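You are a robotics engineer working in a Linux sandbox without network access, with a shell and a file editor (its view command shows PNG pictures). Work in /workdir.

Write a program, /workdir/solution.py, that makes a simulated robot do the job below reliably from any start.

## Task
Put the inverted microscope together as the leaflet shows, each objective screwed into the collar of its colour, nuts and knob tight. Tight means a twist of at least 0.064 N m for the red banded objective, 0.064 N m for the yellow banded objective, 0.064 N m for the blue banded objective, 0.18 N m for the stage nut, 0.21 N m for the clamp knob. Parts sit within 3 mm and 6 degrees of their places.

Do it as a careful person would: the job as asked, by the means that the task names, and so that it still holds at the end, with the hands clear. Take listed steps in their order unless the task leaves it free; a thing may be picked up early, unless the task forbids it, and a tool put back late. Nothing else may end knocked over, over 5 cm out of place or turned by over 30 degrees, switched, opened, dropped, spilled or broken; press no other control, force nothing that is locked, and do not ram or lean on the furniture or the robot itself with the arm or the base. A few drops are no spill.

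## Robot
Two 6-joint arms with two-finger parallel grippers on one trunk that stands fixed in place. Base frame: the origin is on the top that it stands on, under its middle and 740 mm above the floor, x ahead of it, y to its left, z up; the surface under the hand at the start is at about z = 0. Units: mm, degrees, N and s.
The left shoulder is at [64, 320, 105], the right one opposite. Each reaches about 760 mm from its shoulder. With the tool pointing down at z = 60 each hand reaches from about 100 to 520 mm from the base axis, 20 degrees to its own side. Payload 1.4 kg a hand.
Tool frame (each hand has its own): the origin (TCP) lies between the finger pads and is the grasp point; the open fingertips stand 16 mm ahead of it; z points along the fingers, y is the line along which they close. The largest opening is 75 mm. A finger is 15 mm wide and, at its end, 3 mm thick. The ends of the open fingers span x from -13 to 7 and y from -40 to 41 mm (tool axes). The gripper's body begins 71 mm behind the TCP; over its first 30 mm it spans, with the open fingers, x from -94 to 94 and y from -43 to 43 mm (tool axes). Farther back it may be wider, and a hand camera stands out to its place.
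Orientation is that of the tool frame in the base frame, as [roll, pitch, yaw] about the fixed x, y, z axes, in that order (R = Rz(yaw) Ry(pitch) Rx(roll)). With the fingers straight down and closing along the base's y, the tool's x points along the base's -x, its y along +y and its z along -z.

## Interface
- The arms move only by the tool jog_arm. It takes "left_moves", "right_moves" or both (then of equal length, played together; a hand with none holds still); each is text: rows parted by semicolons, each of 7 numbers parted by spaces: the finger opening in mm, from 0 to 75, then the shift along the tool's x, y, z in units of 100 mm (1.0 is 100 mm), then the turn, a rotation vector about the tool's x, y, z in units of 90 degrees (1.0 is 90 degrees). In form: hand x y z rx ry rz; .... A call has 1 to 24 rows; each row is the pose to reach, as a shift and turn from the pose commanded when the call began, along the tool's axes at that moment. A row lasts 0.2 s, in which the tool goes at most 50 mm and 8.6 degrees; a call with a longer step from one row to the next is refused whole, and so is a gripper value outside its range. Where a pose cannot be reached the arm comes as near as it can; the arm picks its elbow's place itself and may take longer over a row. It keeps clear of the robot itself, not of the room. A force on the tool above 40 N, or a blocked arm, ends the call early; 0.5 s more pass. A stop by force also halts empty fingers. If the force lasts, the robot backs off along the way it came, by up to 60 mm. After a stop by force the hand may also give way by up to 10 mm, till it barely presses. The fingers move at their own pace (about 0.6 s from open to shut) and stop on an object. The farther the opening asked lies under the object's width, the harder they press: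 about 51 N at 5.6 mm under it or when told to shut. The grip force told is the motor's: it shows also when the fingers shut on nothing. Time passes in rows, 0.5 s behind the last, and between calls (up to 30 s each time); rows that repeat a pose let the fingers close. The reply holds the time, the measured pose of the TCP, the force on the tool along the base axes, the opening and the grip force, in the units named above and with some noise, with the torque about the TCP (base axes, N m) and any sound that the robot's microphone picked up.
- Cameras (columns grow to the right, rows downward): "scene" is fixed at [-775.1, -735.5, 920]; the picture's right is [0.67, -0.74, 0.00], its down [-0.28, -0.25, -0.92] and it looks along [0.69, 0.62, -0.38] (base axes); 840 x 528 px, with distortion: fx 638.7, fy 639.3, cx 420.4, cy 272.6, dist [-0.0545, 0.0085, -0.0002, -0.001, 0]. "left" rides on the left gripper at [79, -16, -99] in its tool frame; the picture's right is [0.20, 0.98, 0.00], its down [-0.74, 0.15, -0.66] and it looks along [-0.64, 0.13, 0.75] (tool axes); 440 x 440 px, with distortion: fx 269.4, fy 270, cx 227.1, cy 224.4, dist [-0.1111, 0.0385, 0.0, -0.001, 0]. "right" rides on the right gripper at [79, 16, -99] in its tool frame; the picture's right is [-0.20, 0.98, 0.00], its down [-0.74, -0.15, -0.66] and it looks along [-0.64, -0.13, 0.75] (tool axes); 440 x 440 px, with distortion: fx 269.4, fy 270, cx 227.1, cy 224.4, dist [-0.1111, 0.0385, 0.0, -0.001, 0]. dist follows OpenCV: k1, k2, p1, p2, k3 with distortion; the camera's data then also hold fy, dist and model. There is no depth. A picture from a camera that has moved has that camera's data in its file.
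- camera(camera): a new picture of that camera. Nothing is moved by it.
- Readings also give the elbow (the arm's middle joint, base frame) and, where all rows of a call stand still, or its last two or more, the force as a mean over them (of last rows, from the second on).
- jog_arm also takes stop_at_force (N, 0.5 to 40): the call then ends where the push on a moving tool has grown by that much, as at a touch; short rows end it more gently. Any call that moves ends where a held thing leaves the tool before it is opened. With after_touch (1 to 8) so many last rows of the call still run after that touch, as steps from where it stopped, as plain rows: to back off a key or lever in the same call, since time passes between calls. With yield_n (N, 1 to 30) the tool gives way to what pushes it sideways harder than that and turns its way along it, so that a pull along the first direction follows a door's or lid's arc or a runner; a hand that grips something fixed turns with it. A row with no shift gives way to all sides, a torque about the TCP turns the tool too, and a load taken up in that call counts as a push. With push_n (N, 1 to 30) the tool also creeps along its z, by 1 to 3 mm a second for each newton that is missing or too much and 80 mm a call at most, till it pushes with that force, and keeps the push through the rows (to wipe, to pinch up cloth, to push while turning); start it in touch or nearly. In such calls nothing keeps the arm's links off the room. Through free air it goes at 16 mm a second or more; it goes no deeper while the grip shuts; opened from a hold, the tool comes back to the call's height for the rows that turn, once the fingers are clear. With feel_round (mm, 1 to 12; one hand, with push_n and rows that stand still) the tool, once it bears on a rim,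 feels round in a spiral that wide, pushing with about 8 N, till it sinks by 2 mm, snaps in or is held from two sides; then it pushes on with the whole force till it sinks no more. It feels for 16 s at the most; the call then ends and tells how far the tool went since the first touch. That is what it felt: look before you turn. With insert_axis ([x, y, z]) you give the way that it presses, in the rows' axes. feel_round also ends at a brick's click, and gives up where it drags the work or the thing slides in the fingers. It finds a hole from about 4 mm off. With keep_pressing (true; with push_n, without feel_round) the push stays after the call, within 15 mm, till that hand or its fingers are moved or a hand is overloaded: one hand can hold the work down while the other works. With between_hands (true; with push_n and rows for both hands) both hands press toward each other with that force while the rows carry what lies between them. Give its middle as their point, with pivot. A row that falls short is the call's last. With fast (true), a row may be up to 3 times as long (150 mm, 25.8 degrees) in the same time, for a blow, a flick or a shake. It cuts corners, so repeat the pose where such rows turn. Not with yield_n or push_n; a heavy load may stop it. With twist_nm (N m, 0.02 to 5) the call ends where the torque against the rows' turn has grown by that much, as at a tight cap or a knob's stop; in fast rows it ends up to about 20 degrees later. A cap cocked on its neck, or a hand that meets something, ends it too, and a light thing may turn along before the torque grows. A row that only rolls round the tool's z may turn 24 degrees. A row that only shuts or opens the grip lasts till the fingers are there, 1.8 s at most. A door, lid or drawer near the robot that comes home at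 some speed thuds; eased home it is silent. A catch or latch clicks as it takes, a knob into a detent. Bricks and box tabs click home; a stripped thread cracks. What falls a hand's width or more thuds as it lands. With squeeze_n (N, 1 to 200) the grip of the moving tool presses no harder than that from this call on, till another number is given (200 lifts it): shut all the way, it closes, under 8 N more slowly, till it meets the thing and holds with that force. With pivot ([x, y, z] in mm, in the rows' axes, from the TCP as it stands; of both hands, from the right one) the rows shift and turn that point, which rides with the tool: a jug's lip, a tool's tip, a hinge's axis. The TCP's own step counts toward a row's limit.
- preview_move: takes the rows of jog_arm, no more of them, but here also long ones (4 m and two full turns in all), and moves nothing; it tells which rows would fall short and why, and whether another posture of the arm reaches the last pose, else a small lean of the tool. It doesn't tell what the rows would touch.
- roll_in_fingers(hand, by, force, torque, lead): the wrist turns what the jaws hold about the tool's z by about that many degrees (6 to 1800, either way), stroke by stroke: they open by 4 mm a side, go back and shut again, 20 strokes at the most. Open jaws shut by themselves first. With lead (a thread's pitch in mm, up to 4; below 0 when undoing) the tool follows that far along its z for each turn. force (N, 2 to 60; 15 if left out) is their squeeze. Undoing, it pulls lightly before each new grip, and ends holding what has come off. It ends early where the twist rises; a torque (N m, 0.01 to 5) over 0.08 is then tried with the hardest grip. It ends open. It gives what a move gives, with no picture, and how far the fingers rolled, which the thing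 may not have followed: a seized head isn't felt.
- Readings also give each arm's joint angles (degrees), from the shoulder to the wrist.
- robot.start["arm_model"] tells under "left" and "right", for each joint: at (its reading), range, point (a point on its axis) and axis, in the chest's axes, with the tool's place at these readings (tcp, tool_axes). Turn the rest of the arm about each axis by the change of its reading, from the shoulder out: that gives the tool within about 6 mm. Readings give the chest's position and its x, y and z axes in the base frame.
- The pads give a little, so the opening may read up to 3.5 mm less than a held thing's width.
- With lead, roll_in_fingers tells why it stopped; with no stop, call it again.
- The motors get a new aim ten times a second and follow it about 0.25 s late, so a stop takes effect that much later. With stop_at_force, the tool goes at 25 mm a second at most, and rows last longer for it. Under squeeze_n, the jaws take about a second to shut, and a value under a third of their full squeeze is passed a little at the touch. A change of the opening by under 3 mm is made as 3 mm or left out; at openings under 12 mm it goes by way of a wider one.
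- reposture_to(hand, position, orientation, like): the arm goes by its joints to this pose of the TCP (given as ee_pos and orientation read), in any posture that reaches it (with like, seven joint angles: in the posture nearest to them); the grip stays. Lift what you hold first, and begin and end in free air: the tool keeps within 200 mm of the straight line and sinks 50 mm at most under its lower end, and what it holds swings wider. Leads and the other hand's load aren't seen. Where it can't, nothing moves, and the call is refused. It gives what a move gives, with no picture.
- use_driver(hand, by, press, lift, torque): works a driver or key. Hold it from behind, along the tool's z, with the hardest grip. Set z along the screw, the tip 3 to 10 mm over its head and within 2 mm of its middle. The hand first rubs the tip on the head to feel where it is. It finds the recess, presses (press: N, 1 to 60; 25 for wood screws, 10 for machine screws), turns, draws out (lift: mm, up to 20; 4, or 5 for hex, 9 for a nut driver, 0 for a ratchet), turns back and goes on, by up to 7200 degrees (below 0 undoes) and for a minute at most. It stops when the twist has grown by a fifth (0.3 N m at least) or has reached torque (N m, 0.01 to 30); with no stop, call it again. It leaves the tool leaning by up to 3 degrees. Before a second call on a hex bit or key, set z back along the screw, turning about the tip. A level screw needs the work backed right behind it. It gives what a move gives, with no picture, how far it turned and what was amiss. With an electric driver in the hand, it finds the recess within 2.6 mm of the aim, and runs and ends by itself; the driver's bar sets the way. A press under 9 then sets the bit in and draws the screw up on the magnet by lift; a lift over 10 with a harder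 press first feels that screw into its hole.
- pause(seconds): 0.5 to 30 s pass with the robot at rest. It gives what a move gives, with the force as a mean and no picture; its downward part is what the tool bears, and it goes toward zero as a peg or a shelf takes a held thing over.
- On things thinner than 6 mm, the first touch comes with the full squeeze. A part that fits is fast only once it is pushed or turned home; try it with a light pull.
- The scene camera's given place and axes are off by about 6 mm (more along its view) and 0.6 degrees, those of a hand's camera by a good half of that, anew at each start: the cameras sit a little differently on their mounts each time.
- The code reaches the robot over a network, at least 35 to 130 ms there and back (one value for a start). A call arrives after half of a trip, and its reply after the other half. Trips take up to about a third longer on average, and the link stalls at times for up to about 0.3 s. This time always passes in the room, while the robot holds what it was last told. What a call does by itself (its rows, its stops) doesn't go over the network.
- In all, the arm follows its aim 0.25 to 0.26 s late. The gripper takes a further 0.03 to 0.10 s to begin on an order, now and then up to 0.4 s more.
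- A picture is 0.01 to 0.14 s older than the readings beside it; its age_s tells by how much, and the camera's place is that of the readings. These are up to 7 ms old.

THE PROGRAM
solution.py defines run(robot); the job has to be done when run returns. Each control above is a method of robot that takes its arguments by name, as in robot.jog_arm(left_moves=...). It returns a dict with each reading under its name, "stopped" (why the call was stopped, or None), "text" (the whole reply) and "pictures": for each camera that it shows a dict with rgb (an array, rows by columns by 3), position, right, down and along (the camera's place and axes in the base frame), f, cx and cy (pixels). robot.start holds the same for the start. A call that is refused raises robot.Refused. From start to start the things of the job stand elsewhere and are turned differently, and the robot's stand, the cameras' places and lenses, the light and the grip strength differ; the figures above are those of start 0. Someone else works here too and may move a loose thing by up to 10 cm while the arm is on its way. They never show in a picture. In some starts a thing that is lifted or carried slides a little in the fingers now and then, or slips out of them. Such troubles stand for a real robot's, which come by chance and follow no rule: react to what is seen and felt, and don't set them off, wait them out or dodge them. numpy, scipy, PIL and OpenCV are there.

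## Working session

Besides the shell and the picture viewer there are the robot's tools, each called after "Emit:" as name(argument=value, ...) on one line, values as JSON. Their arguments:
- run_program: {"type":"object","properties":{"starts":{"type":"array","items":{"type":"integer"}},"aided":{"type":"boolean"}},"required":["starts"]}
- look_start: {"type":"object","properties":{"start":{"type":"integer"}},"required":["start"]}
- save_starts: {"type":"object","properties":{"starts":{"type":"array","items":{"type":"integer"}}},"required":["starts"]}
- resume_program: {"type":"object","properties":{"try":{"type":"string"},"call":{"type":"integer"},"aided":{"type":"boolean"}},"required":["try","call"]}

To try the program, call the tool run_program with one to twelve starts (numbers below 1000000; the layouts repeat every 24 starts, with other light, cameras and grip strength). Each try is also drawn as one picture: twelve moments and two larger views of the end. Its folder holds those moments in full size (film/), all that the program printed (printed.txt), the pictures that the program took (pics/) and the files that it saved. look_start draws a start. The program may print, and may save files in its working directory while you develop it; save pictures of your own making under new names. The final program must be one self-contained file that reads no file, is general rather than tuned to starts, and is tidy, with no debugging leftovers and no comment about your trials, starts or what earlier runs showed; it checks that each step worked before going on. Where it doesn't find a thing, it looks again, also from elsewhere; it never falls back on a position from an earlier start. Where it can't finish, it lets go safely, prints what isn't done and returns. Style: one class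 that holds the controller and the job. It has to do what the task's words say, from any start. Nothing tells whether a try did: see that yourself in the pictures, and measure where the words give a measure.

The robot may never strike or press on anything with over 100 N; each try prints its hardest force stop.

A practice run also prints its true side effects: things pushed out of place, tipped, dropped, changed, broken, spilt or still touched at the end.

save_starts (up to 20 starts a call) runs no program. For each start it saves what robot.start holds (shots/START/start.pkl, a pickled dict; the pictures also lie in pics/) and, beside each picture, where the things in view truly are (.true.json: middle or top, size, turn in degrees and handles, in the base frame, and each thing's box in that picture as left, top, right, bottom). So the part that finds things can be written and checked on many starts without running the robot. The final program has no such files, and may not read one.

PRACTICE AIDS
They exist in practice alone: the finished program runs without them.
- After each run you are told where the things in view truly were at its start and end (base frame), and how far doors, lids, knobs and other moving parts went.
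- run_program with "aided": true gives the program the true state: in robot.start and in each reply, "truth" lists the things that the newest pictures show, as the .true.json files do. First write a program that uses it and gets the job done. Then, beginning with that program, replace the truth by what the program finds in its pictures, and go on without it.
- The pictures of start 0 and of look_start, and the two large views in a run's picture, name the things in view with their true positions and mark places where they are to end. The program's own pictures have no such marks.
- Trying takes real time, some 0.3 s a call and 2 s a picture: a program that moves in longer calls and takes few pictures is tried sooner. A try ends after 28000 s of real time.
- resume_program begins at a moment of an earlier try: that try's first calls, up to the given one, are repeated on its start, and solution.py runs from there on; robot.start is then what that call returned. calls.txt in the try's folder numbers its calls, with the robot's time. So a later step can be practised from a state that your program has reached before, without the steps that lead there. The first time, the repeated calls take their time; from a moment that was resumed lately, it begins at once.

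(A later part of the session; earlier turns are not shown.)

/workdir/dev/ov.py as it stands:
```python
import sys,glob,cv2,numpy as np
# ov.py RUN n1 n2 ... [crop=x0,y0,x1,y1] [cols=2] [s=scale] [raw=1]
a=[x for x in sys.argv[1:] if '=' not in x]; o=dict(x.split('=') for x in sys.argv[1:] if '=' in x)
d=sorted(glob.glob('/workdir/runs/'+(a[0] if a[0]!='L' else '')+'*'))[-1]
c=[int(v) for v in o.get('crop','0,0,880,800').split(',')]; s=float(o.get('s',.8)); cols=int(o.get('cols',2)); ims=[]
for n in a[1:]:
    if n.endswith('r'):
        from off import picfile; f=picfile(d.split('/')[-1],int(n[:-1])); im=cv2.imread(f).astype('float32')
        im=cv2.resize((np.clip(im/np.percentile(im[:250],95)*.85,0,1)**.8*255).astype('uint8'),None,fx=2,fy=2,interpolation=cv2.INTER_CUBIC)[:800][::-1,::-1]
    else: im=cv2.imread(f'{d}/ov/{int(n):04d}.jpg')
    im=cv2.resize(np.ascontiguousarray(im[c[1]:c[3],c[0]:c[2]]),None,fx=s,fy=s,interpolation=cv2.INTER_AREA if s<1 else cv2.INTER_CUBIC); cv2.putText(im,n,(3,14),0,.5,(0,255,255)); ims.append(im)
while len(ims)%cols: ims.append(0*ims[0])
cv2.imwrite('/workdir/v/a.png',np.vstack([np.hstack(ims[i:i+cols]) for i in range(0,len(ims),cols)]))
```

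Emit:
run_program(starts=[1,2,3,4,5,6,7,8])

```text
start 1: the program ran to its end; ended at 1624 s after 811 calls; force stops 0; side effects: none; picture: runs/026_start1/film.png
truly, at the start (base frame, mm): microscope stand middle [336.0, 305.0, 66.0], turned -79.0 degrees; nosepiece middle [139.0, 532.0, 13.0], turned -116.0 degrees; stage plate middle [223.0, 2.0, 5.0], turned -76.0 degrees; dish ring middle [330.0, 556.0, 9.0], turned -88.0 degrees; culture dish middle [313.0, -176.0, 7.0], turned -77.0 degrees; lamp pillar middle [368.0, -62.0, 91.0], turned -91.0 degrees; lamp arm middle [450.0, -73.0, 11.0], turned -84.0 degrees; condenser middle [445.0, 525.0, 24.0], turned -90.0 degrees; light filter middle [93.0, -78.0, 7.0], turned -92.0 degrees; lamp housing middle [447.0, 596.0, 25.0], turned -104.0 degrees; eyepiece middle [234.0, 592.0, 27.0], turned -98.0 degrees; eyecup middle [303.0, 633.0, 10.0], turned -117.0 degrees; eyepiece middle [535.0, 581.0, 27.0], turned -86.0 degrees; eyecup middle [386.0, 727.0, 10.0], turned -119.0 degrees; red banded objective middle [250.0, 499.0, 17.0], turned -114.0 degrees; yellow banded objective middle [150.0, 633.0, 20.0], turned -118.0 degrees
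truly, at the end (base frame, mm): microscope stand middle [335.0, 305.0, 66.0], turned -79.0 degrees; nosepiece middle [342.0, 269.0, 65.0], turned -81.0 degrees; stage plate middle [336.0, 296.0, 115.0], turned -79.0 degrees; dish ring middle [336.0, 296.0, 122.0], turned -135.0 degrees; culture dish middle [337.0, 295.0, 132.0], turned -18.0 degrees; lamp pillar middle [359.0, 186.0, 141.0], turned -79.0 degrees; lamp arm middle [347.0, 246.0, 206.0], turned -79.0 degrees; condenser middle [338.0, 298.0, 198.0], turned -98.0 degrees; lamp housing middle [339.0, 298.0, 235.0], turned -137.0 degrees; eyepiece middle [279.0, 429.0, 126.0], turned -112.0 degrees; eyecup middle [339.0, 453.0, 150.0], turned -110.0 degrees; eyepiece middle [342.0, 441.0, 126.0], turned -49.0 degrees; eyecup middle [277.0, 441.0, 150.0], turned -111.0 degrees; stage nut middle [289.0, 218.0, 127.0], turned -96.0 degrees; stage nut middle [385.0, 375.0, 127.0], turned -86.0 degrees; clamp knob middle [358.0, 187.0, 225.0], turned 179.0 degrees
real time 2046 cpu 207

start 2: the program ran to its end; ended at 1480 s after 652 calls; force stops 0; side effects: none; picture: runs/026_start2/film.png
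truly, at the start (base frame, mm): microscope stand middle [308.0, 295.0, 66.0], turned -74.0 degrees; nosepiece middle [220.0, 548.0, 13.0], turned -81.0 degrees; stage plate middle [211.0, 1.0, 5.0], turned -75.0 degrees; culture dish middle [205.0, -155.0, 7.0], turned -83.0 degrees; lamp pillar middle [380.0, -172.0, 91.0], turned -114.0 degrees; lamp arm middle [457.0, -85.0, 11.0], turned -100.0 degrees; condenser middle [442.0, 538.0, 24.0], turned -110.0 degrees; light filter middle [341.0, -39.0, 7.0], turned -109.0 degrees; lamp housing middle [494.0, 618.0, 25.0], turned -119.0 degrees; eyepiece middle [322.0, 606.0, 27.0], turned -129.0 degrees; eyecup middle [424.0, 605.0, 10.0], turned -98.0 degrees; eyepiece middle [461.0, 693.0, 27.0], turned -99.0 degrees; eyecup middle [349.0, 680.0, 10.0], turned -115.0 degrees; red banded objective middle [273.0, 658.0, 17.0], turned -84.0 degrees; yellow banded objective middle [270.0, 699.0, 20.0], turned -100.0 degrees; blue banded objective middle [136.0, 570.0, 23.0], turned -57.0 degrees
truly, at the end (base frame, mm): microscope stand middle [308.0, 295.0, 66.0], turned -74.0 degrees; nosepiece middle [318.0, 260.0, 65.0], turned -77.0 degrees; stage plate middle [311.0, 287.0, 115.0], turned -74.0 degrees; dish ring middle [311.0, 287.0, 122.0], turned 156.0 degrees; culture dish middle [312.0, 287.0, 132.0], turned -4.0 degrees; lamp pillar middle [244.0, 160.0, 59.0], turned -87.0 degrees; lamp arm middle [457.0, -85.0, 11.0], turned -100.0 degrees; condenser middle [442.0, 538.0, 24.0], turned -110.0 degrees; light filter middle [341.0, -39.0, 7.0], turned -109.0 degrees; lamp housing middle [494.0, 618.0, 25.0], turned -119.0 degrees; eyepiece middle [322.0, 606.0, 27.0], turned -129.0 degrees; eyecup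 middle [424.0, 605.0, 10.0], turned -98.0 degrees; eyepiece middle [461.0, 693.0, 27.0], turned -99.0 degrees; eyecup middle [349.0, 680.0, 10.0], turned -115.0 degrees; red banded objective middle [311.0, 287.0, 77.0], turned 157.0 degrees; blue banded objective middle [297.0, 240.0, 83.0], turned -134.0 degrees
real time 1701 cpu 320

start 3: the program ran to its end; ended at 1040 s after 464 calls; force stops 0; side effects: none; picture: runs/026_start3/film.png
truly, at the start (base frame, mm): microscope stand middle [297.0, 296.0, 66.0], turned -102.0 degrees; nosepiece middle [207.0, 545.0, 13.0], turned -90.0 degrees; stage plate middle [220.0, 2.0, 5.0], turned -105.0 degrees; culture dish middle [368.0, -53.0, 7.0], turned -124.0 degrees; lamp pillar middle [372.0, -163.0, 91.0], turned -103.0 degrees; lamp arm middle [483.0, -75.0, 11.0], turned -86.0 degrees; condenser middle [433.0, 518.0, 24.0], turned -104.0 degrees; light filter middle [158.0, -154.0, 7.0], turned -95.0 degrees; lamp housing middle [540.0, 592.0, 25.0], turned -94.0 degrees; eyepiece middle [267.0, 644.0, 27.0], turned -66.0 degrees; eyecup middle [425.0, 614.0, 10.0], turned -72.0 degrees; eyepiece middle [533.0, 665.0, 27.0], turned -79.0 degrees; eyecup middle [359.0, 709.0, 10.0], turned -79.0 degrees; red banded objective middle [153.0, 624.0, 17.0], turned -130.0 degrees; yellow banded objective middle [254.0, 699.0, 20.0], turned -95.0 degrees; blue banded objective middle [93.0, 653.0, 23.0], turned -51.0 degrees
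truly, at the end (base frame, mm): microscope stand middle [297.0, 296.0, 66.0], turned -102.0 degrees; nosepiece middle [289.0, 261.0, 65.0], turned -104.0 degrees; stage plate middle [296.0, 288.0, 115.0], turned -102.0 degrees; dish ring middle [296.0, 288.0, 122.0], turned -141.0 degrees; culture dish middle [296.0, 288.0, 132.0], turned -76.0 degrees; lamp pillar middle [372.0, -163.0, 91.0], turned -103.0 degrees; lamp arm middle [483.0, -75.0, 11.0], turned -86.0 degrees; condenser middle [433.0, 518.0, 24.0], turned -104.0 degrees; light filter middle [158.0, -154.0, 7.0], turned -95.0 degrees; lamp housing middle [540.0, 592.0, 25.0], turned -94.0 degrees; eyecup middle [425.0, 614.0, 10.0], turned -72.0 degrees; eyepiece middle [533.0, 665.0, 27.0], turned -79.0 degrees; yellow banded objective middle [309.0, 241.0, 80.0], turned -174.0 degrees; blue banded objective middle [262.0, 253.0, 83.0], turned -150.0 degrees; stage nut middle [370.0, 341.0, 127.0], turned -75.0 degrees; stage nut middle [220.0, 235.0, 127.0], turned -146.0 degrees
real time 1210 cpu 128

start 4: the program ran to its end; ended at 1076 s after 525 calls; force stops 0; side effects: none; picture: runs/026_start4/film.png
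truly, at the start (base frame, mm): microscope stand middle [240.0, 286.0, 66.0], turned -91.0 degrees; nosepiece middle [261.0, 547.0, 13.0], turned -90.0 degrees; stage plate middle [274.0, 3.0, 5.0], turned -96.0 degrees; dish ring middle [407.0, 516.0, 9.0], turned -98.0 degrees; culture dish middle [255.0, -149.0, 7.0], turned -75.0 degrees; lamp pillar middle [349.0, -171.0, 91.0], turned -102.0 degrees; lamp arm middle [528.0, -51.0, 11.0], turned -117.0 degrees; condenser middle [376.0, 440.0, 24.0], turned -85.0 degrees; light filter middle [112.0, -85.0, 7.0], turned -91.0 degrees; lamp housing middle [498.0, 554.0, 25.0], turned -80.0 degrees; eyepiece middle [309.0, 628.0, 27.0], turned -93.0 degrees; eyecup middle [388.0, 628.0, 10.0], turned -92.0 degrees; eyepiece middle [568.0, 615.0, 27.0], turned -100.0 degrees; eyecup middle [476.0, 649.0, 10.0], turned -61.0 degrees; red banded objective middle [263.0, 629.0, 17.0], turned -82.0 degrees; yellow banded objective middle [161.0, 550.0, 20.0], turned -102.0 degrees
truly, at the end (base frame, mm): microscope stand middle [240.0, 286.0, 66.0], turned -91.0 degrees; nosepiece middle [240.0, 249.0, 65.0], turned -93.0 degrees; stage plate middle [240.0, 276.0, 115.0], turned -91.0 degrees; dish ring middle [240.0, 277.0, 122.0], turned -117.0 degrees; culture dish middle [241.0, 277.0, 132.0], turned -6.0 degrees; lamp pillar middle [349.0, -171.0, 91.0], turned -102.0 degrees; lamp arm middle [528.0, -51.0, 11.0], turned -117.0 degrees; condenser middle [376.0, 440.0, 24.0], turned -85.0 degrees; light filter middle [112.0, -85.0, 7.0], turned -91.0 degrees; lamp housing middle [498.0, 554.0, 25.0], turned -80.0 degrees; eyepiece middle [309.0, 628.0, 27.0], turned -93.0 degrees; eyecup middle [388.0,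 628.0, 10.0], turned -92.0 degrees; eyepiece middle [568.0, 615.0, 27.0], turned -100.0 degrees; eyecup middle [476.0, 649.0, 10.0], turned -61.0 degrees; stage nut middle [177.0, 211.0, 127.0], turned -136.0 degrees; stage nut middle [304.0, 343.0, 127.0], turned -137.0 degrees
real time 1266 cpu 143

start 5: the program ran to its end; ended at 970 s after 458 calls; force stops 0; side effects: none; picture: runs/026_start5/film.png
truly, at the start (base frame, mm): microscope stand middle [289.0, 298.0, 66.0], turned -89.0 degrees; nosepiece middle [245.0, 530.0, 13.0], turned -59.0 degrees; stage plate middle [243.0, 13.0, 5.0], turned -107.0 degrees; dish ring middle [358.0, 494.0, 9.0], turned -90.0 degrees; culture dish middle [382.0, -69.0, 7.0], turned -112.0 degrees; lamp pillar middle [378.0, -155.0, 91.0], turned -100.0 degrees; lamp arm middle [462.0, -52.0, 11.0], turned -93.0 degrees; condenser middle [433.0, 519.0, 24.0], turned -122.0 degrees; light filter middle [227.0, -132.0, 7.0], turned -74.0 degrees; lamp housing middle [495.0, 603.0, 25.0], turned -86.0 degrees; eyepiece middle [301.0, 633.0, 27.0], turned -97.0 degrees; eyecup middle [370.0, 623.0, 10.0], turned -100.0 degrees; eyepiece middle [553.0, 666.0, 27.0], turned -100.0 degrees; eyecup middle [360.0, 733.0, 10.0], turned -102.0 degrees; red banded objective middle [106.0, 626.0, 17.0], turned -86.0 degrees; yellow banded objective middle [232.0, 670.0, 20.0], turned -113.0 degrees
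truly, at the end (base frame, mm): microscope stand middle [289.0, 298.0, 66.0], turned -89.0 degrees; nosepiece middle [289.0, 261.0, 65.0], turned -91.0 degrees; stage plate middle [289.0, 289.0, 115.0], turned -89.0 degrees; dish ring middle [288.0, 288.0, 122.0], turned 164.0 degrees; culture dish middle [289.0, 289.0, 132.0], turned -66.0 degrees; lamp pillar middle [378.0, -155.0, 91.0], turned -100.0 degrees; lamp arm middle [462.0, -52.0, 11.0], turned -93.0 degrees; condenser middle [433.0, 519.0, 24.0], turned -122.0 degrees; light filter middle [227.0, -132.0, 7.0], turned -74.0 degrees; lamp housing middle [495.0, 603.0, 25.0], turned -86.0 degrees; eyepiece middle [301.0, 633.0, 27.0], turned -97.0 degrees; eyecup middle [370.0, 623.0, 10.0], turned -100.0 degrees; eyepiece middle [553.0, 666.0, 27.0], turned -100.0 degrees; eyecup middle [360.0, 733.0, 10.0], turned -102.0 degrees; blue banded objective middle [265.0, 248.0, 83.0], turned -174.0 degrees; stage nut middle [350.0, 358.0, 127.0], turned -74.0 degrees
real time 1140 cpu 127

start 6: the program ran to its end; ended at 1133 s after 524 calls; force stops 0; side effects: none; picture: runs/026_start6/film.png
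truly, at the start (base frame, mm): microscope stand middle [251.0, 290.0, 66.0], turned -94.0 degrees; nosepiece middle [171.0, 545.0, 13.0], turned -94.0 degrees; stage plate middle [185.0, 8.0, 5.0], turned -101.0 degrees; dish ring middle [356.0, 545.0, 9.0], turned -77.0 degrees; culture dish middle [279.0, -126.0, 7.0], turned -107.0 degrees; lamp pillar middle [347.0, -177.0, 91.0], turned -94.0 degrees; lamp arm middle [440.0, -57.0, 11.0], turned -126.0 degrees; condenser middle [405.0, 453.0, 24.0], turned -84.0 degrees; light filter middle [220.0, -157.0, 7.0], turned -64.0 degrees; lamp housing middle [512.0, 549.0, 25.0], turned -115.0 degrees; eyepiece middle [289.0, 545.0, 27.0], turned -101.0 degrees; eyecup middle [389.0, 629.0, 10.0], turned -55.0 degrees; eyepiece middle [346.0, 756.0, 27.0], turned -126.0 degrees; eyecup middle [266.0, 720.0, 10.0], turned -96.0 degrees; red banded objective middle [258.0, 594.0, 17.0], turned -103.0 degrees; yellow banded objective middle [235.0, 664.0, 20.0], turned -85.0 degrees
truly, at the end (base frame, mm): microscope stand middle [251.0, 290.0, 66.0], turned -94.0 degrees; nosepiece middle [248.0, 254.0, 65.0], turned -96.0 degrees; stage plate middle [250.0, 281.0, 115.0], turned -94.0 degrees; dish ring middle [251.0, 281.0, 122.0], turned -110.0 degrees; culture dish middle [251.0, 281.0, 132.0], turned -56.0 degrees; lamp arm middle [440.0, -57.0, 11.0], turned -126.0 degrees; condenser middle [405.0, 453.0, 24.0], turned -84.0 degrees; light filter middle [220.0, -157.0, 7.0], turned -64.0 degrees; lamp housing middle [512.0, 549.0, 25.0], turned -115.0 degrees; eyepiece middle [346.0, 756.0, 27.0], turned -126.0 degrees; eyecup middle [266.0, 720.0, 10.0], turned -96.0 degrees; stage nut middle [317.0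, 344.0, 127.0], turned -14.0 degrees; stage nut middle [183.0, 219.0, 127.0], turned -102.0 degrees; clamp knob middle [320.0, 656.0, 8.0], turned -90.0 degrees; tube cap middle [311.0, -675.0, 227.0], turned 25.0 degrees; tube cap middle [272.0, -679.0, 227.0], turned -22.0 degrees
real time 1312 cpu 145

start 7: the program ran to its end; ended at 1276 s after 631 calls; force stops 0; side effects: im arm is still touched; picture: runs/026_start7/film.png
truly, at the start (base frame, mm): microscope stand middle [252.0, 293.0, 66.0], turned -83.0 degrees; stage plate middle [229.0, 3.0, 5.0], turned -90.0 degrees; culture dish middle [291.0, -140.0, 7.0], turned -119.0 degrees; lamp pillar middle [385.0, -33.0, 91.0], turned -81.0 degrees; lamp arm middle [470.0, -64.0, 11.0], turned -99.0 degrees; condenser middle [422.0, 436.0, 24.0], turned -73.0 degrees; light filter middle [160.0, -150.0, 7.0], turned -78.0 degrees; lamp housing middle [482.0, 572.0, 25.0], turned -97.0 degrees; eyepiece middle [260.0, 627.0, 27.0], turned -89.0 degrees; eyecup middle [319.0, 645.0, 10.0], turned -74.0 degrees; eyepiece middle [556.0, 631.0, 27.0], turned -98.0 degrees; eyecup middle [317.0, 713.0, 10.0], turned -75.0 degrees; red banded objective middle [144.0, 502.0, 17.0], turned -92.0 degrees; yellow banded objective middle [141.0, 566.0, 20.0], turned -58.0 degrees; blue banded objective middle [130.0, 628.0, 23.0], turned -110.0 degrees; stage nut middle [441.0, 186.0, 7.0], turned -77.0 degrees
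truly, at the end (base frame, mm): microscope stand middle [252.0, 293.0, 66.0], turned -83.0 degrees; nosepiece middle [256.0, 257.0, 65.0], turned -85.0 degrees; stage plate middle [253.0, 285.0, 115.0], turned -83.0 degrees; dish ring middle [254.0, 286.0, 122.0], turned -104.0 degrees; culture dish middle [254.0, 286.0, 132.0], turned -65.0 degrees; lamp pillar middle [267.0, 173.0, 141.0], turned -83.0 degrees; lamp arm middle [-6.0, 524.0, 207.0], turned 6.0 degrees; condenser middle [422.0, 436.0, 24.0], turned -73.0 degrees; light filter middle [160.0, -150.0, 7.0], turned -78.0 degrees; lamp housing middle [482.0, 572.0, 25.0], turned -97.0 degrees; eyepiece middle [556.0, 631.0, 27.0], turned -98.0 degrees; yellow banded objective middle [282.0, 245.0, 80.0], turned -150.0 degrees; blue banded objective middle [233.0, 241.0, 83.0], turned 166.0 degrees; stage nut middle [306.0, 360.0, 127.0], turned -95.0 degrees; stage nut middle [200.0, 210.0, 127.0], turned -127.0 degrees; clamp knob middle [211.0, 682.0, 8.0], turned -114.0 degrees
real time 1693 cpu 187

start 8: the program ran to its end; ended at 1630 s after 815 calls; force stops 0; side effects: none; picture: runs/026_start8/film.png
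truly, at the start (base frame, mm): microscope stand middle [297.0, 300.0, 66.0], turned -113.0 degrees; nosepiece middle [202.0, 541.0, 13.0], turned -91.0 degrees; stage plate middle [222.0, -8.0, 5.0], turned -97.0 degrees; dish ring middle [366.0, 530.0, 9.0], turned -89.0 degrees; culture dish middle [332.0, -176.0, 7.0], turned -72.0 degrees; lamp pillar middle [342.0, -39.0, 91.0], turned -83.0 degrees; lamp arm middle [422.0, -104.0, 11.0], turned -100.0 degrees; condenser middle [509.0, 469.0, 24.0], turned -77.0 degrees; light filter middle [160.0, -156.0, 7.0], turned -66.0 degrees; lamp housing middle [509.0, 579.0, 25.0], turned -122.0 degrees; eyepiece middle [288.0, 580.0, 27.0], turned -54.0 degrees; eyecup middle [375.0, 631.0, 10.0], turned -91.0 degrees; eyecup middle [382.0, 692.0, 10.0], turned -86.0 degrees; red banded objective middle [222.0, 616.0, 17.0], turned -65.0 degrees; yellow banded objective middle [223.0, 679.0, 20.0], turned -52.0 degrees; blue banded objective middle [227.0, 728.0, 23.0], turned -59.0 degrees
truly, at the end (base frame, mm): microscope stand middle [297.0, 300.0, 66.0], turned -113.0 degrees; nosepiece middle [283.0, 266.0, 65.0], turned -115.0 degrees; stage plate middle [293.0, 292.0, 115.0], turned -113.0 degrees; dish ring middle [294.0, 292.0, 122.0], turned -99.0 degrees; culture dish middle [293.0, 291.0, 132.0], turned -20.0 degrees; lamp pillar middle [251.0, 189.0, 141.0], turned -113.0 degrees; lamp arm middle [275.0, 244.0, 206.0], turned -113.0 degrees; condenser middle [295.0, 292.0, 198.0], turned -53.0 degrees; lamp housing middle [296.0, 292.0, 235.0], turned -154.0 degrees; eyepiece middle [320.0, 435.0, 126.0], turned -51.0 degrees; eyecup middle [383.0, 421.0, 150.0], turned -98.0 degrees; eyepiece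 middle [379.0, 410.0, 126.0], turned -94.0 degrees; eyecup middle [324.0, 445.0, 150.0], turned -100.0 degrees; yellow banded objective middle [299.0, 243.0, 80.0], turned -143.0 degrees; blue banded objective middle [255.0, 263.0, 83.0], turned -131.0 degrees; stage nut middle [377.0, 330.0, 127.0], turned -86.0 degrees
real time 2042 cpu 221
```

```bash
cd /workdir && for s in 1 2 3 4 5 6 7 8; do echo "== $s"; grep -E "TROUBLE|CK survey|Not done|put together|forget|relay " runs/026_start$s/log.txt | sed -E 's/ +/ /g' | cut -c1-130 | head -24; done
```

```text
== 1
[27 74s] forget clamp knob
[33 88s] CK survey
[476 1022s] relay [ 262.81 -26.83 0. -0. -0. -138.75] 24.12
The microscope is put together.
== 2
[18 54s] forget dish ring
[30 89s] CK survey
[513 1065s] forget lamp pillar
[513 1065s] CK TROUBLE the lamp pillar has left its seat
[565 1205s] CK TROUBLE the lamp pillar cannot be found
[619 1363s] CK TROUBLE the lamp pillar cannot be found
[645 1445s] CK TROUBLE no grip takes the lamp pillar to its seat
[647 1457s] CK TROUBLE no grip takes the lamp pillar to its seat
[649 1466s] CK TROUBLE no grip takes the lamp pillar to its seat
Not done: lamp pillar, lamp arm, clamp knob, condenser, light filter, lamp housing, eyepiece 1, eyepiece 2, eyecup 1, eyecup 2.
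== 3
[13 33s] forget light filter
[43 116s] CK survey
[458 1029s] CK TROUBLE there is no free place to look from
[459 1031s] CK TROUBLE there is no free place to look from
[460 1033s] CK TROUBLE there is no free place to look from
[461 1035s] CK TROUBLE there is no free place to look from
[462 1036s] CK TROUBLE there is no free place to look from
[463 1038s] CK TROUBLE there is no free place to look from
Not done: lamp pillar, lamp arm, clamp knob, condenser, light filter, lamp housing, eyepiece 1, eyepiece 2, eyecup 1, eyecup 2.
== 4
[38 101s] CK survey
[519 1066s] CK TROUBLE there is no free place to look from
[520 1067s] CK TROUBLE there is no free place to look from
[521 1069s] CK TROUBLE there is no free place to look from
[522 1071s] CK TROUBLE there is no free place to look from
[523 1072s] CK TROUBLE there is no free place to look from
[524 1074s] CK TROUBLE there is no free place to look from
Not done: lamp pillar, lamp arm, clamp knob, condenser, light filter, lamp housing, eyepiece 1, eyepiece 2, eyecup 1, eyecup 2.
== 5
[11 22s] forget stage nut
[11 22s] forget dish ring
[31 85s] CK survey
[452 960s] CK TROUBLE there is no free place to look from
[453 961s] CK TROUBLE there is no free place to look from
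[454 963s] CK TROUBLE there is no free place to look from
[455 965s] CK TROUBLE there is no free place to look from
[456 967s] CK TROUBLE there is no free place to look from
[457 968s] CK TROUBLE there is no free place to look from
Not done: lamp pillar, lamp arm, clamp knob, condenser, light filter, lamp housing, eyepiece 1, eyepiece 2, eyecup 1, eyecup 2.
== 6
[15 38s] forget stage nut
[15 38s] forget stage nut
[23 66s] forget stage plate
[37 104s] CK survey
[139 317s] forget stage nut
[489 1072s] forget culture dish
[489 1072s] CK TROUBLE the culture dish is not where it was
[518 1122s] CK TROUBLE there is no free place to look from
[519 1124s] CK TROUBLE there is no free place to look from
[520 1126s] CK TROUBLE there is no free place to look from
[521 1127s] CK TROUBLE there is no free place to look from
[522 1129s] CK TROUBLE there is no free place to look from
[523 1131s] CK TROUBLE there is no free place to look from
Not done: lamp pillar, lamp arm, clamp knob, condenser, light filter, lamp housing, eyepiece 1, eyepiece 2, eyecup 1, eyecup 2.
== 7
[30 75s] forget lamp pillar
[36 91s] CK survey
[615 1248s] CK TROUBLE the lamp arm does not find its seat
[617 1251s] CK TROUBLE there is no place to put the lamp arm down
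[619 1255s] CK TROUBLE there is no place to put the lamp arm down
[621 1258s] CK TROUBLE there is no place to put the lamp arm down
[623 1260s] CK TROUBLE there is no place to put the lamp arm down
[625 1263s] CK TROUBLE there is no place to put the lamp arm down
[627 1266s] CK TROUBLE there is no place to put the lamp arm down
[629 1268s] CK TROUBLE there is no place to put the lamp arm down
Not done: lamp arm, clamp knob, condenser, light filter, lamp housing, eyepiece 1, eyepiece 2, eyecup 1, eyecup 2.
== 8
[42 112s] forget culture dish
[45 118s] CK survey
[226 505s] forget lamp pillar
[229 514s] forget lamp pillar
[469 1019s] forget lamp pillar
[469 1019s] CK TROUBLE the lamp pillar is not where it was
The microscope is put together.
```

```bash
cd /workdir && DROP='stand|plate|nosepiece|yellow|blue|red|nut' dev/S 'CK culture dish done' 026_start2 | head -42; echo; dev/S 'CK culture dish done' 026_start3 | head -5;  echo; dev/S 'CK stage nut 2 done' 026_start7 | grep -A200 "plan lamp pillar" | head -50
```

```text
[435 956s] CK culture dish done
[435 956s] plan lamp pillar left cost 30.99 pitch 50 width 26 [-63. 35. 65. 34. 28. -31.]
[438 963s] look left 83/112 s4 pillar66
[440 968s] look left 183/226 s5 pillar76 arm75
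[442 971s] gripped 25.7 26 [-0.12 0.77 0.47 -0.31 0.04 -0.33] 54.2
[444 973s] look left 119/156 s3 pillar59 arm90
[444 973s] in hand [-0.22 -0.11 0.98 0.5 0.63 0.64] 25.7 [-2.9 5.1 -5.]
[446 979s] look left 197/295 s9 ring64 pillar52 housing72
[446 979s] CK lamp pillar brought
[448 981s] look left 189/291 s5 ring57 pillar54
[448 981s] lined [-2.38 -1.19 53.31 0.22 0.32 0.39]
[450 985s] pecked [0. 0. 0.] [-0.19 2.41 46.68 0.58 -0.32 0.33] [-0.9 -1.1 3.9]
 [451] TEXT ['stopped in row 3 (left hand): the force on the tool changed by as much as was asked; the commanded pose now li']
[451 986s] pressed [-0.54 9.05 37.2 2.06 -0.3 -0.26] [-2.8 0.6 -1.5]
[452 986s] look left 217/316 s16 ring68 pillar47
 [453] TEXT ['stopped in row 2 (left hand): the force on the tool changed by as much as was asked; the commanded pose now li']
[453 988s] pressed [0.34 9.33 38.03 2.65 -0.29 -0.42] [-4.3 0.4 -0.9]
[454 988s] look left 214/310 s6 ring68 pillar46
 [455] TEXT ['stopped in row 3 (left hand): the force on the tool changed by as much as was asked; the commanded pose now li']
[455 990s] pressed [0.7 10.86 37.5 3.47 -0.5 -0.65] [-9.2 0. 7.1]
[456 990s] look left 204/309 s8 ring67 pillar43
[459 994s] look left 195/304 s2 ring65 pillar50 housing68
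[459 994s] lined [-0.86 1.82 48.98 -0.17 0.49 0.31]
[461 998s] pecked [0. 0. 0.] [-1. -0.3 48.51 0.15 -0.09 0.1] [-0.9 -0.6 8.1]
[464 1000s] look left 210/314 s2 ring58 dish56 pillar50
[464 1000s] lined [-0.97 -5.41 48.94 -1.12 -0.01 0.01]
[466 1004s] pecked [-1.04 -0.42 0] [-0.32 -1.62 48.39 -0.2 0.08 -0.18] [-0.7 -1.4 6.4]
[469 1006s] look left 199/301 s1 ring62 pillar48
[469 1006s] lined [0.16 -2.3 52.48 -0.31 0.16 -0.38]
[471 1010s] pecked [1.31 -0.2 0.] [-0.48 1.12 48.3 0.07 0.13 0.06] [0.1 0. 3.9]
[474 1012s] look left 196/292 s4 ring61 pillar49
[474 1012s] lined [-2.42 0.61 53.05 -0.11 0.36 0.25]
[476 1016s] pecked [-0.56 1.08 0.] [-0.87 2.07 48.53 0.47 -0.08 -0.1] [-0.4 0.4 1.9]
[479 1018s] look left 192/294 s1 ring59 pillar47
[479 1018s] lined [0.69 0.5 53.33 0.36 -0.3 -0.06]
[481 1022s] pecked [-0.89 -1.55 0] [0.32 0.4 48.71 0.26 -0.02 -0.03] [-0.1 -1.6 5.4]
[484 1024s] look left 197/298 s2 ring62 pillar49
[484 1024s] lined [0.78 -0.92 52.7 -0.1 0.08 -0.11]
[486 1028s] pecked [2.2 1.17 0.] [-0.61 2.63 48.18 -0.13 -0.17 0.09] [0.4 -1.9 3.9]
 [487] TEXT ['stopped in row 3 (left hand): the force on the tool changed by as much as was asked; the commanded pose now li']
[487 1030s] pressed [-0.13 28.13 45.77 4.97 -0.64 1.73] [0.1 1.8 -6.1]
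[488 1030s] look left 96/123 s3 ring75 pillar32

[456 1023s] CK culture dish done
[456 1023s] plan lamp pillar right cost 50.19 pitch 45 width 32 [9. -3. 114. 48. 41. -60.]
[458 1029s] CK TROUBLE there is no free place to look from
Trouble: there is no free place to look from.
[459 1031s] plan lamp pillar right cost 50.19 pitch 45 width 32 [9. -3. 114. 48. 41. -60.]

[449 1005s] plan lamp pillar left cost 32.71 pitch 45 width 26 [-57. 26. 78. 52. 41. -60.]
[452 1012s] look left 93/114 s3 pillar77 arm80
[454 1017s] look left 191/229 s5 pillar73 arm78
[456 1020s] gripped 25.8 26 [0.45 -0.3 0.32 -0.1 0.02 0.05] 57.9
[458 1023s] look left 137/150 s1 pillar69 arm83
[458 1023s] in hand [0.79 0.08 -0.41 -0.29 -0.76 -0.12] 25.8 [-2. 4. -5.8]
[460 1028s] look left 339/418 s7 ring54 dish40 pillar61 arm75 housing66 eyepiece68
[460 1028s] CK lamp pillar brought
[462 1030s] look left 338/427 s1 ring51 dish45 pillar60 arm72 housing65 eyepiece65
[462 1030s] lined [-0.54 -0.6 53.59 -0.07 -0.01 -0.17]
[464 1034s] pecked [0. 0. 0.] [0.05 0.4 46.76 -0.09 -0.04 -0.28] [0.5 -2.2 0.6]
 [465] TEXT ['stopped in row 2 (left hand): the force on the tool changed by as much as was asked; the commanded pose now li']
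[465 1035s] pressed [0.22 2.9 45.84 0.54 -0.28 -0.2] [-1.1 1. -4.9]
[466 1035s] look left 353/437 s5 ring59 dish42 pillar60 arm73 housing56 eyepiece57
 [467] TEXT ['stopped in row 3 (left hand): the force on the tool changed by as much as was asked; the commanded pose now li']
[467 1037s] pressed [-0.3 1.76 33.42 0.2 -0.47 0.2] [-3.2 1.7 -4.7]
[468 1037s] look left 391/477 s3 ring61 dish55 pillar63 arm78 eyepiece56
 [469] TEXT ['stopped in row 3 (left hand): the force on the tool changed by as much as was asked; the commanded pose now li']
[469 1040s] pressed [0.45 3.15 29.62 0.82 -0.68 -0.35] [-6.6 1.6 3.5]
[470 1040s] look left 390/483 s13 ring64 dish56 pillar59 arm80 eyepiece60
[473 1044s] look left 354/439 s4 ring55 dish47 pillar62 arm75 housing64 eyepiece61
[473 1044s] lined [-2.8 -2.33 48.63 -1.27 1.33 0.49]
[475 1048s] pecked [0. 0. 0.] [-2.55 -3.33 48.45 -0.56 0.03 -0.51] [-3. 0.6 9.7]
[478 1050s] look left 366/444 s1 ring54 dish42 pillar64 arm78 housing64 eyepiece59
[478 1050s] lined [-1.59 -6.06 51.17 -1.31 0.32 -0.41]
[480 1054s] pecked [-1.1 -0.23 0] [0.03 0.94 47.51 0.45 0.02 0.01] [-0.3 -0.4 0.2]
 [481] TEXT ['stopped in row 4 (left hand): the force on the tool changed by as much as was asked; the commanded pose now li']
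[481 1056s] pressed [-0.52 1.82 20.24 0.77 -0.03 0.33] [0.6 1.3 -7.1]
[482 1056s] look left 405/507 s4 ring59 dish43 pillar60 arm78 eyepiece64
 [483] TEXT ['stopped in row 4 (left hand): the force on the tool changed by as much as was asked; the commanded pose now li']
[483 1059s] pressed [0.44 2.17 7.53 0.78 -0.35 0.02] [-3.1 2.7 -2.3]
[484 1059s] look left 437/555 s4 ring59 dish48 pillar58 arm78 eyepiece46
[485 1062s] pressed [-0.37 1.27 -3.58 0.51 0.14 -0.01] [-6.7 -1.8 16.]
[486 1062s] look left 417/553 s66 ring61 dish56 pillar55 arm44
[490 1068s] look left 106/151 s3 pillar72
[490 1068s] inspected [-0.31 -0.04 -0.28 0.28 0.22 0.65] 0.72
[490 1068s] CK lamp pillar done
[490 1068s] plan lamp arm left cost 34.17 pitch 50 width 35.7 [-55. 45. 72. 21. 34. -35.]
[493 1075s] look left 157/178 s3 arm79
[495 1079s] look left 123/141 s2 arm70
[498 1083s] gripped 35.1 35.7 [-0.03 -0.56 0.29 0.13 -0.17 -0.29] 57.6
[500 1085s] look left 111/147 s3 arm75
[500 1085s] in hand [-0.24 0.1 -0.15 -0.57 0.16 -0.9] 35.1 [0.3 0.9 -4.4]
[503 1094s] look left 311/414 s7 ring82 pillar71 arm68 condenser69 housing60 eyepiece69
[503 1094s] CK lamp arm brought
[505 1096s] look left 325/442 s5 ring72 pillar69 arm71 condenser66 housing54 eyepiece64
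[505 1096s] lined [-1.04 -1.3 36.91 -0.49 0.45 0.75]
[507 1100s] pecked [0. 0. 0.] [-0.44 1.43 32.02 0.32 0.07 -0.23] [-0.5 -1.7 -0.4]
 [508] TEXT ['stopped in row 3 (left hand): the force on the tool changed by as much as was asked; the commanded pose now li']
[508 1102s] pressed [-0.84 3.08 18.53 0.82 -0.19 -0.68] [-0.4 0.3 -2.]
```

View /workdir/runs/026_start8/film.png

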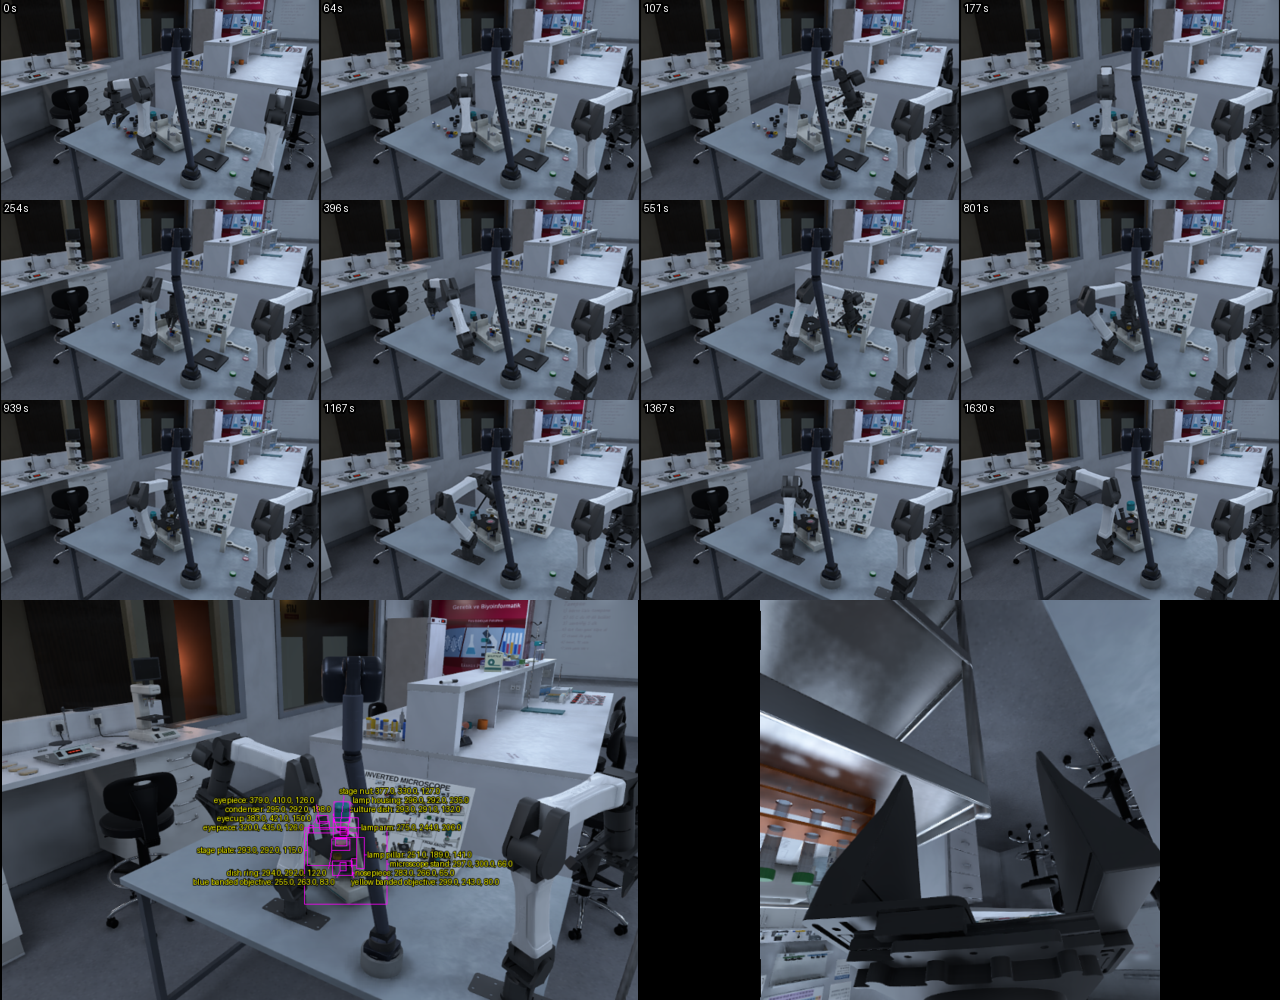

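```bash
cd /workdir && python3 dev/ov.py 026_start2 448 452 456 459 488 cols=3 s=.55; W=200 dev/L '^.44[6-9] ' 026_start2 | grep -E "look|seen" | head -8
```

```text
[446 979s] look left 197/295 s9 plate79 nut55 ring64 pillar52 housing72
[448 981s] look left 189/291 s5 plate76 nut51 ring57 pillar54
[452 986s] look left 217/316 s16 stand80 plate75 ring68 pillar47
[452 986s] seen [0.35 8.2 37.95 2.27 -0.25 -0.5]
[454 988s] look left 214/310 s6 stand77 plate75 ring68 pillar46
[454 988s] seen [0.34 8.96 38.17 2.79 -0.24 -0.37]
[456 990s] look left 204/309 s8 stand70 plate73 ring67 pillar43
[456 990s] seen [0.65 10.69 37.99 3.59 -0.57 -0.5]
```

View /workdir/v/a.png

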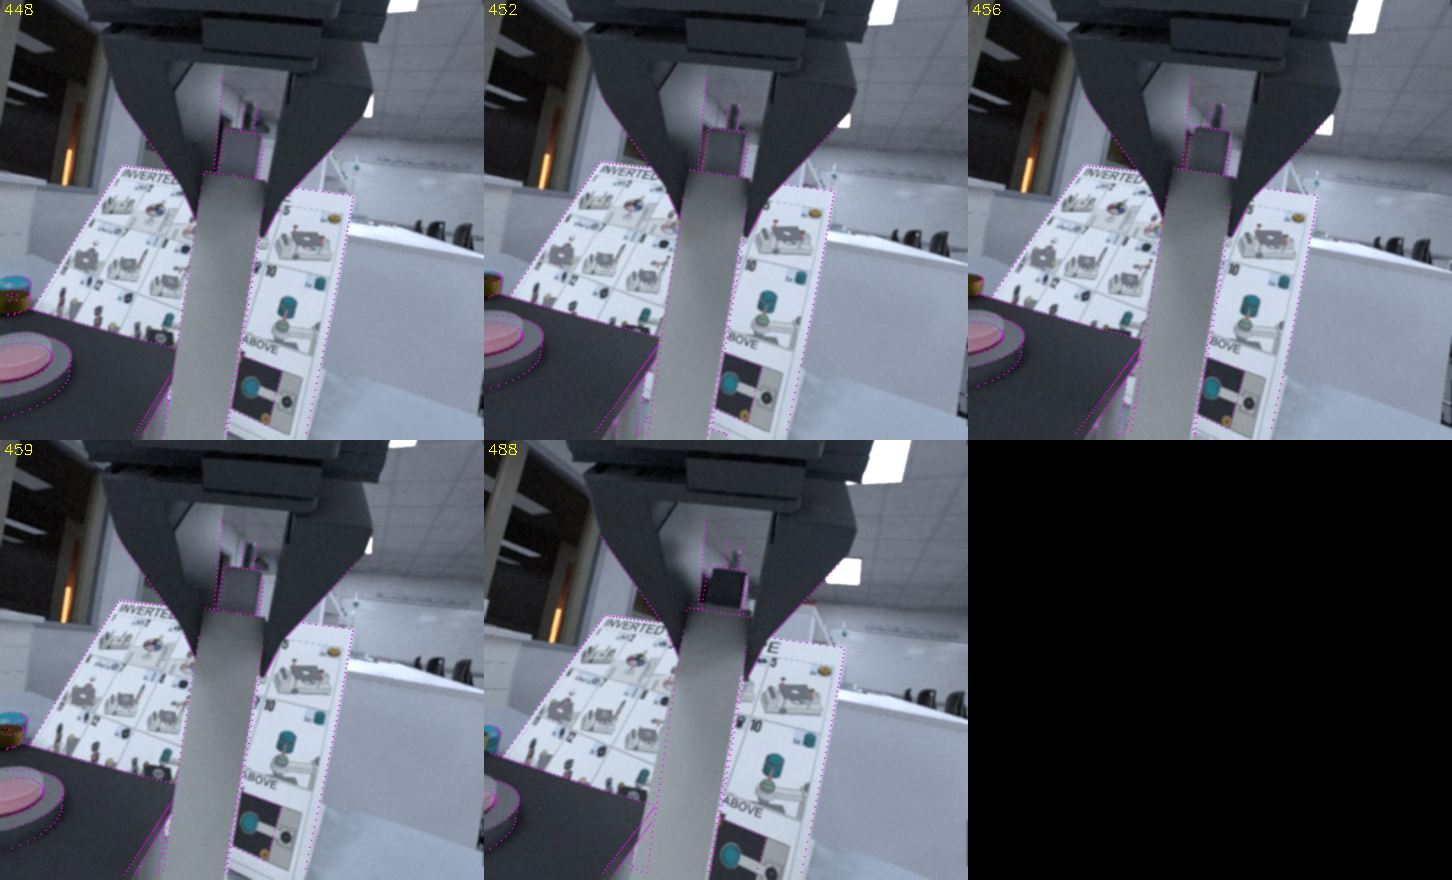

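```bash
cd /workdir && W=120 dev/L 'CK lamp arm brought' 026_start7 | grep -E "lined|pecked|pressed|seen|slip" | head -24; for s in 1 8; do echo == $s; W=120 dev/L 'CK lamp pillar brought' 026_start$s | grep -E "plan|pecked|pressed|slip|inspected" | head -70 | sed -E 's/-0\.([] ])/0\1/g' | awk '/plan/{print; next} {print}' | cut -c1-105 | head -${N:-19}; done
```

```text
[505 1096s] lined [-1.04 -1.3 36.91 -0.49 0.45 0.75]
[507 1100s] pecked [0. 0. 0.] [-0.44 1.43 32.02 0.32 0.07 -0.23] [-0.5 -1.7 -0.4]
[508 1102s] pressed [-0.84 3.08 18.53 0.82 -0.19 -0.68] [-0.4 0.3 -2.]
[509 1102s] seen [-0.82 2.71 18.17 0.8 0.03 -0.64]
[510 1104s] pressed [-0.4 5.21 16.02 2.22 -0.39 0.21] [-3.3 1.4 2.6]
[511 1104s] slip lamp arm [-2.47 0.39 -2.21 0.42 3.26 -0.22] 0.59 0.46
[511 1104s] seen [-0.18 2.8 19.39 0.34 -0.37 0.02]
[512 1107s] pressed [0.66 6.46 17.4 3.05 -2.05 0.32] [-7.1 -0.7 11.2]
[513 1107s] seen [0.06 6.93 18.46 3.11 -2.18 0.37]
[516 1111s] lined [1.37 -1.67 29.63 -1.1 0.45 0.06]
[518 1115s] pecked [0. 0. 0.] [-0.47 -2.29 30.19 -0.47 0.2 0.01] [1.1 -1.6 1.2]
[519 1117s] pressed [0.57 4.98 19.87 2.16 -0.91 1.21] [0.5 1.8 -1.5]
[520 1117s] seen [0.12 5.33 19.31 2.3 -0.84 1.17]
[521 1119s] pressed [-0.35 6.49 18.89 3.05 -1.27 1.02] [-5.1 1.1 4.4]
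[522 1119s] seen [-0.03 4.8 20.19 3.04 -1.44 0.9]
[523 1122s] pressed [0.01 6.77 19.37 4.27 -2.4 0.58] [-8. 0.4 9.2]
[524 1122s] seen [-0.01 6.52 20.23 4.39 -2.46 0.58]
[527 1126s] lined [2.8 0.38 31.03 -0.74 0.48 0.11]
[529 1130s] pecked [-1.1 -0.23 0.] [-0.3 -1.65 31.91 -0.1 -0.24 0.08] [0.3 -1. 3.2]
[530 1132s] pressed [-0.16 5.73 21.16 2.68 -1.65 1.15] [-2.3 0.7 -0.2]
[531 1132s] seen [-0.15 6.14 20.47 2.86 -1.56 1.17]
[532 1134s] pressed [-0.02 6.55 19.84 3.47 -1.93 0.93] [-5.7 0.6 4.3]
[533 1134s] seen [-0.13 6.44 20.18 3.59 -1.91 0.92]
[534 1137s] pressed [0.3 7.63 19.37 4.9 -2.31 0.71] [-7.1 -0.5 11.9]
== 1
[470 1014s] pecked [0. 0. 0.] [0.27 -1.15 47. -0.21 0.12 -0.02] [-0.5 -2.5 4.4]
[471 1017s] pressed [0.44 -0.35 -0.3 -0.1 0.33 -0.29] [-0.8 -0.5 2.5]
[476 1022s] inspected [-0.12 0.03 -0.69 0.03 0.1 0.03] 0.64
[476 1022s] plan lamp arm left cost 28.84 pitch 35 width 22.6 [-39. 51. 59. 46. -24. 39.]
[495 1057s] inspected [0.18 -0.61 0.02 -0.05 -0.03 -0.09] 0.7
[495 1057s] plan lamp arm left cost 24.12 pitch 45 width 35.7 [-60. 2. 134. 2. 9. -9.]
[511 1092s] pecked [0. 0. 0] [-1.46 0.38 29.65 -0.1 0.29 0.15] [0.8 0.8 0.8]
[512 1094s] pressed [-0.51 0.91 10.53 0.6 -0.28 -0.2] [-3.1 2.1 -3.8]
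[514 1096s] pressed [0.37 -0.39 6.34 0.96 -0.58 -0.39] [0. -2.4 4.2]
[516 1099s] pressed [0.48 0.1 -2.39 1.02 -0.69 -0.31] [-8.3 -2.2 13.1]
[521 1104s] slip lamp arm [0. 0 -1.82 0 0. 0.08] 0.68 0.58
[521 1104s] inspected [0.22 0.07 -0.86 0.77 -1.3 -0.05] 0.6
[521 1104s] plan clamp knob left cost 23.72 pitch 40 width 32 [52. 26. 103. 15. 15. -17.]
[531 1122s] slip clamp knob [-0.79 -0.12 -1.03 0.08 -1.89 -0.13] 0.64 0.46
[539 1139s] pecked [0. 0 0.] [1.6 -0.99 8.36 0.21 0.23 0] [2. 0.1 1.8]
[540 1140s] pressed [1.47 0.14 4.61 0.42 0.2 0] [0.9 0.1 5.8]
[545 1145s] slip clamp knob [0 0. -1.56 0. 0 -0.12] 0.71 0.52
[545 1145s] inspected [-0.13 0.22 4.55 -0.07 -0.04 0] 0.79
[629 1337s] inspected [-0.13 0.21 -1.04 0. -0.18 0] 0.69
== 8
[488 1056s] pecked [0. 0 0.] [0.1 3.34 46.28 0.52 -0.02 -0.23] [0.5 0.5 -0.1]
[489 1057s] pressed [-0.1 1.69 31.06 -0.06 -0.04 0.17] [0.5 0.6 -6.1]
[491 1061s] pressed [-1.04 2.29 -2.14 0.27 -0.1 0.46] [-1.8 -1.4 3.1]
[496 1066s] inspected [-0.19 0 0.26 0.62 0.18 -0.52] 0.6
[496 1066s] plan lamp arm left cost 24.92 pitch 45 width 35.7 [-59. 50. 60. 37. 31. -41.]
[510 1093s] pecked [0. 0 0.] [-0.71 1.26 30.47 -0.04 -0.05 0.01] [0.1 0.2 0.9]
[511 1094s] pressed [-0.01 3.9 13.49 0.88 -0.38 0.06] [-2. 0.7 -2.4]
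[513 1097s] pressed [0.49 3.93 7.85 2.19 -0.33 0.13] [-2.3 1.5 -0.9]
[515 1100s] pressed [-0.37 3.86 2.66 2.47 -0.26 0.24] [-13.3 7.7 22.1]
[520 1106s] inspected [0.04 0.08 -0.51 0.59 -0.17 -0.19] 0.49
[520 1106s] plan clamp knob left cost 22.49 pitch 40 width 32 [44. 39. 83. 19. 7. -9.]
[529 1123s] slip clamp knob [-1.32 -0.07 -1.11 -0.01 -0.22 0.02] 0.81 0.44
[537 1140s] pecked [0. 0 0.] [0.53 0.03 8.15 -0.09 0.14 0] [-1.1 0.5 -1.]
[538 1142s] pressed [0.34 -0.82 4.48 0.12 0.14 0] [-1. 0.9 7.7]
[543 1146s] slip clamp knob [0. 0. -1.4 0 0 -0.01] 0.76 0.52
[543 1146s] inspected [-0.03 0.11 4.57 -0.08 0.01 0.] 0.81
[640 1360s] inspected [0.04 0.05 -1.03 0.24 0.18 0] 0.52
[640 1360s] plan condenser left cost 37.28 pitch 40 width 39.7 [27. 27. 92. 30. -27. 36.]
[657 1391s] pecked [0. 0. 0.] [1.09 1.06 32.1 0.16 0.08 0] [1.6 1. 1.4]
```

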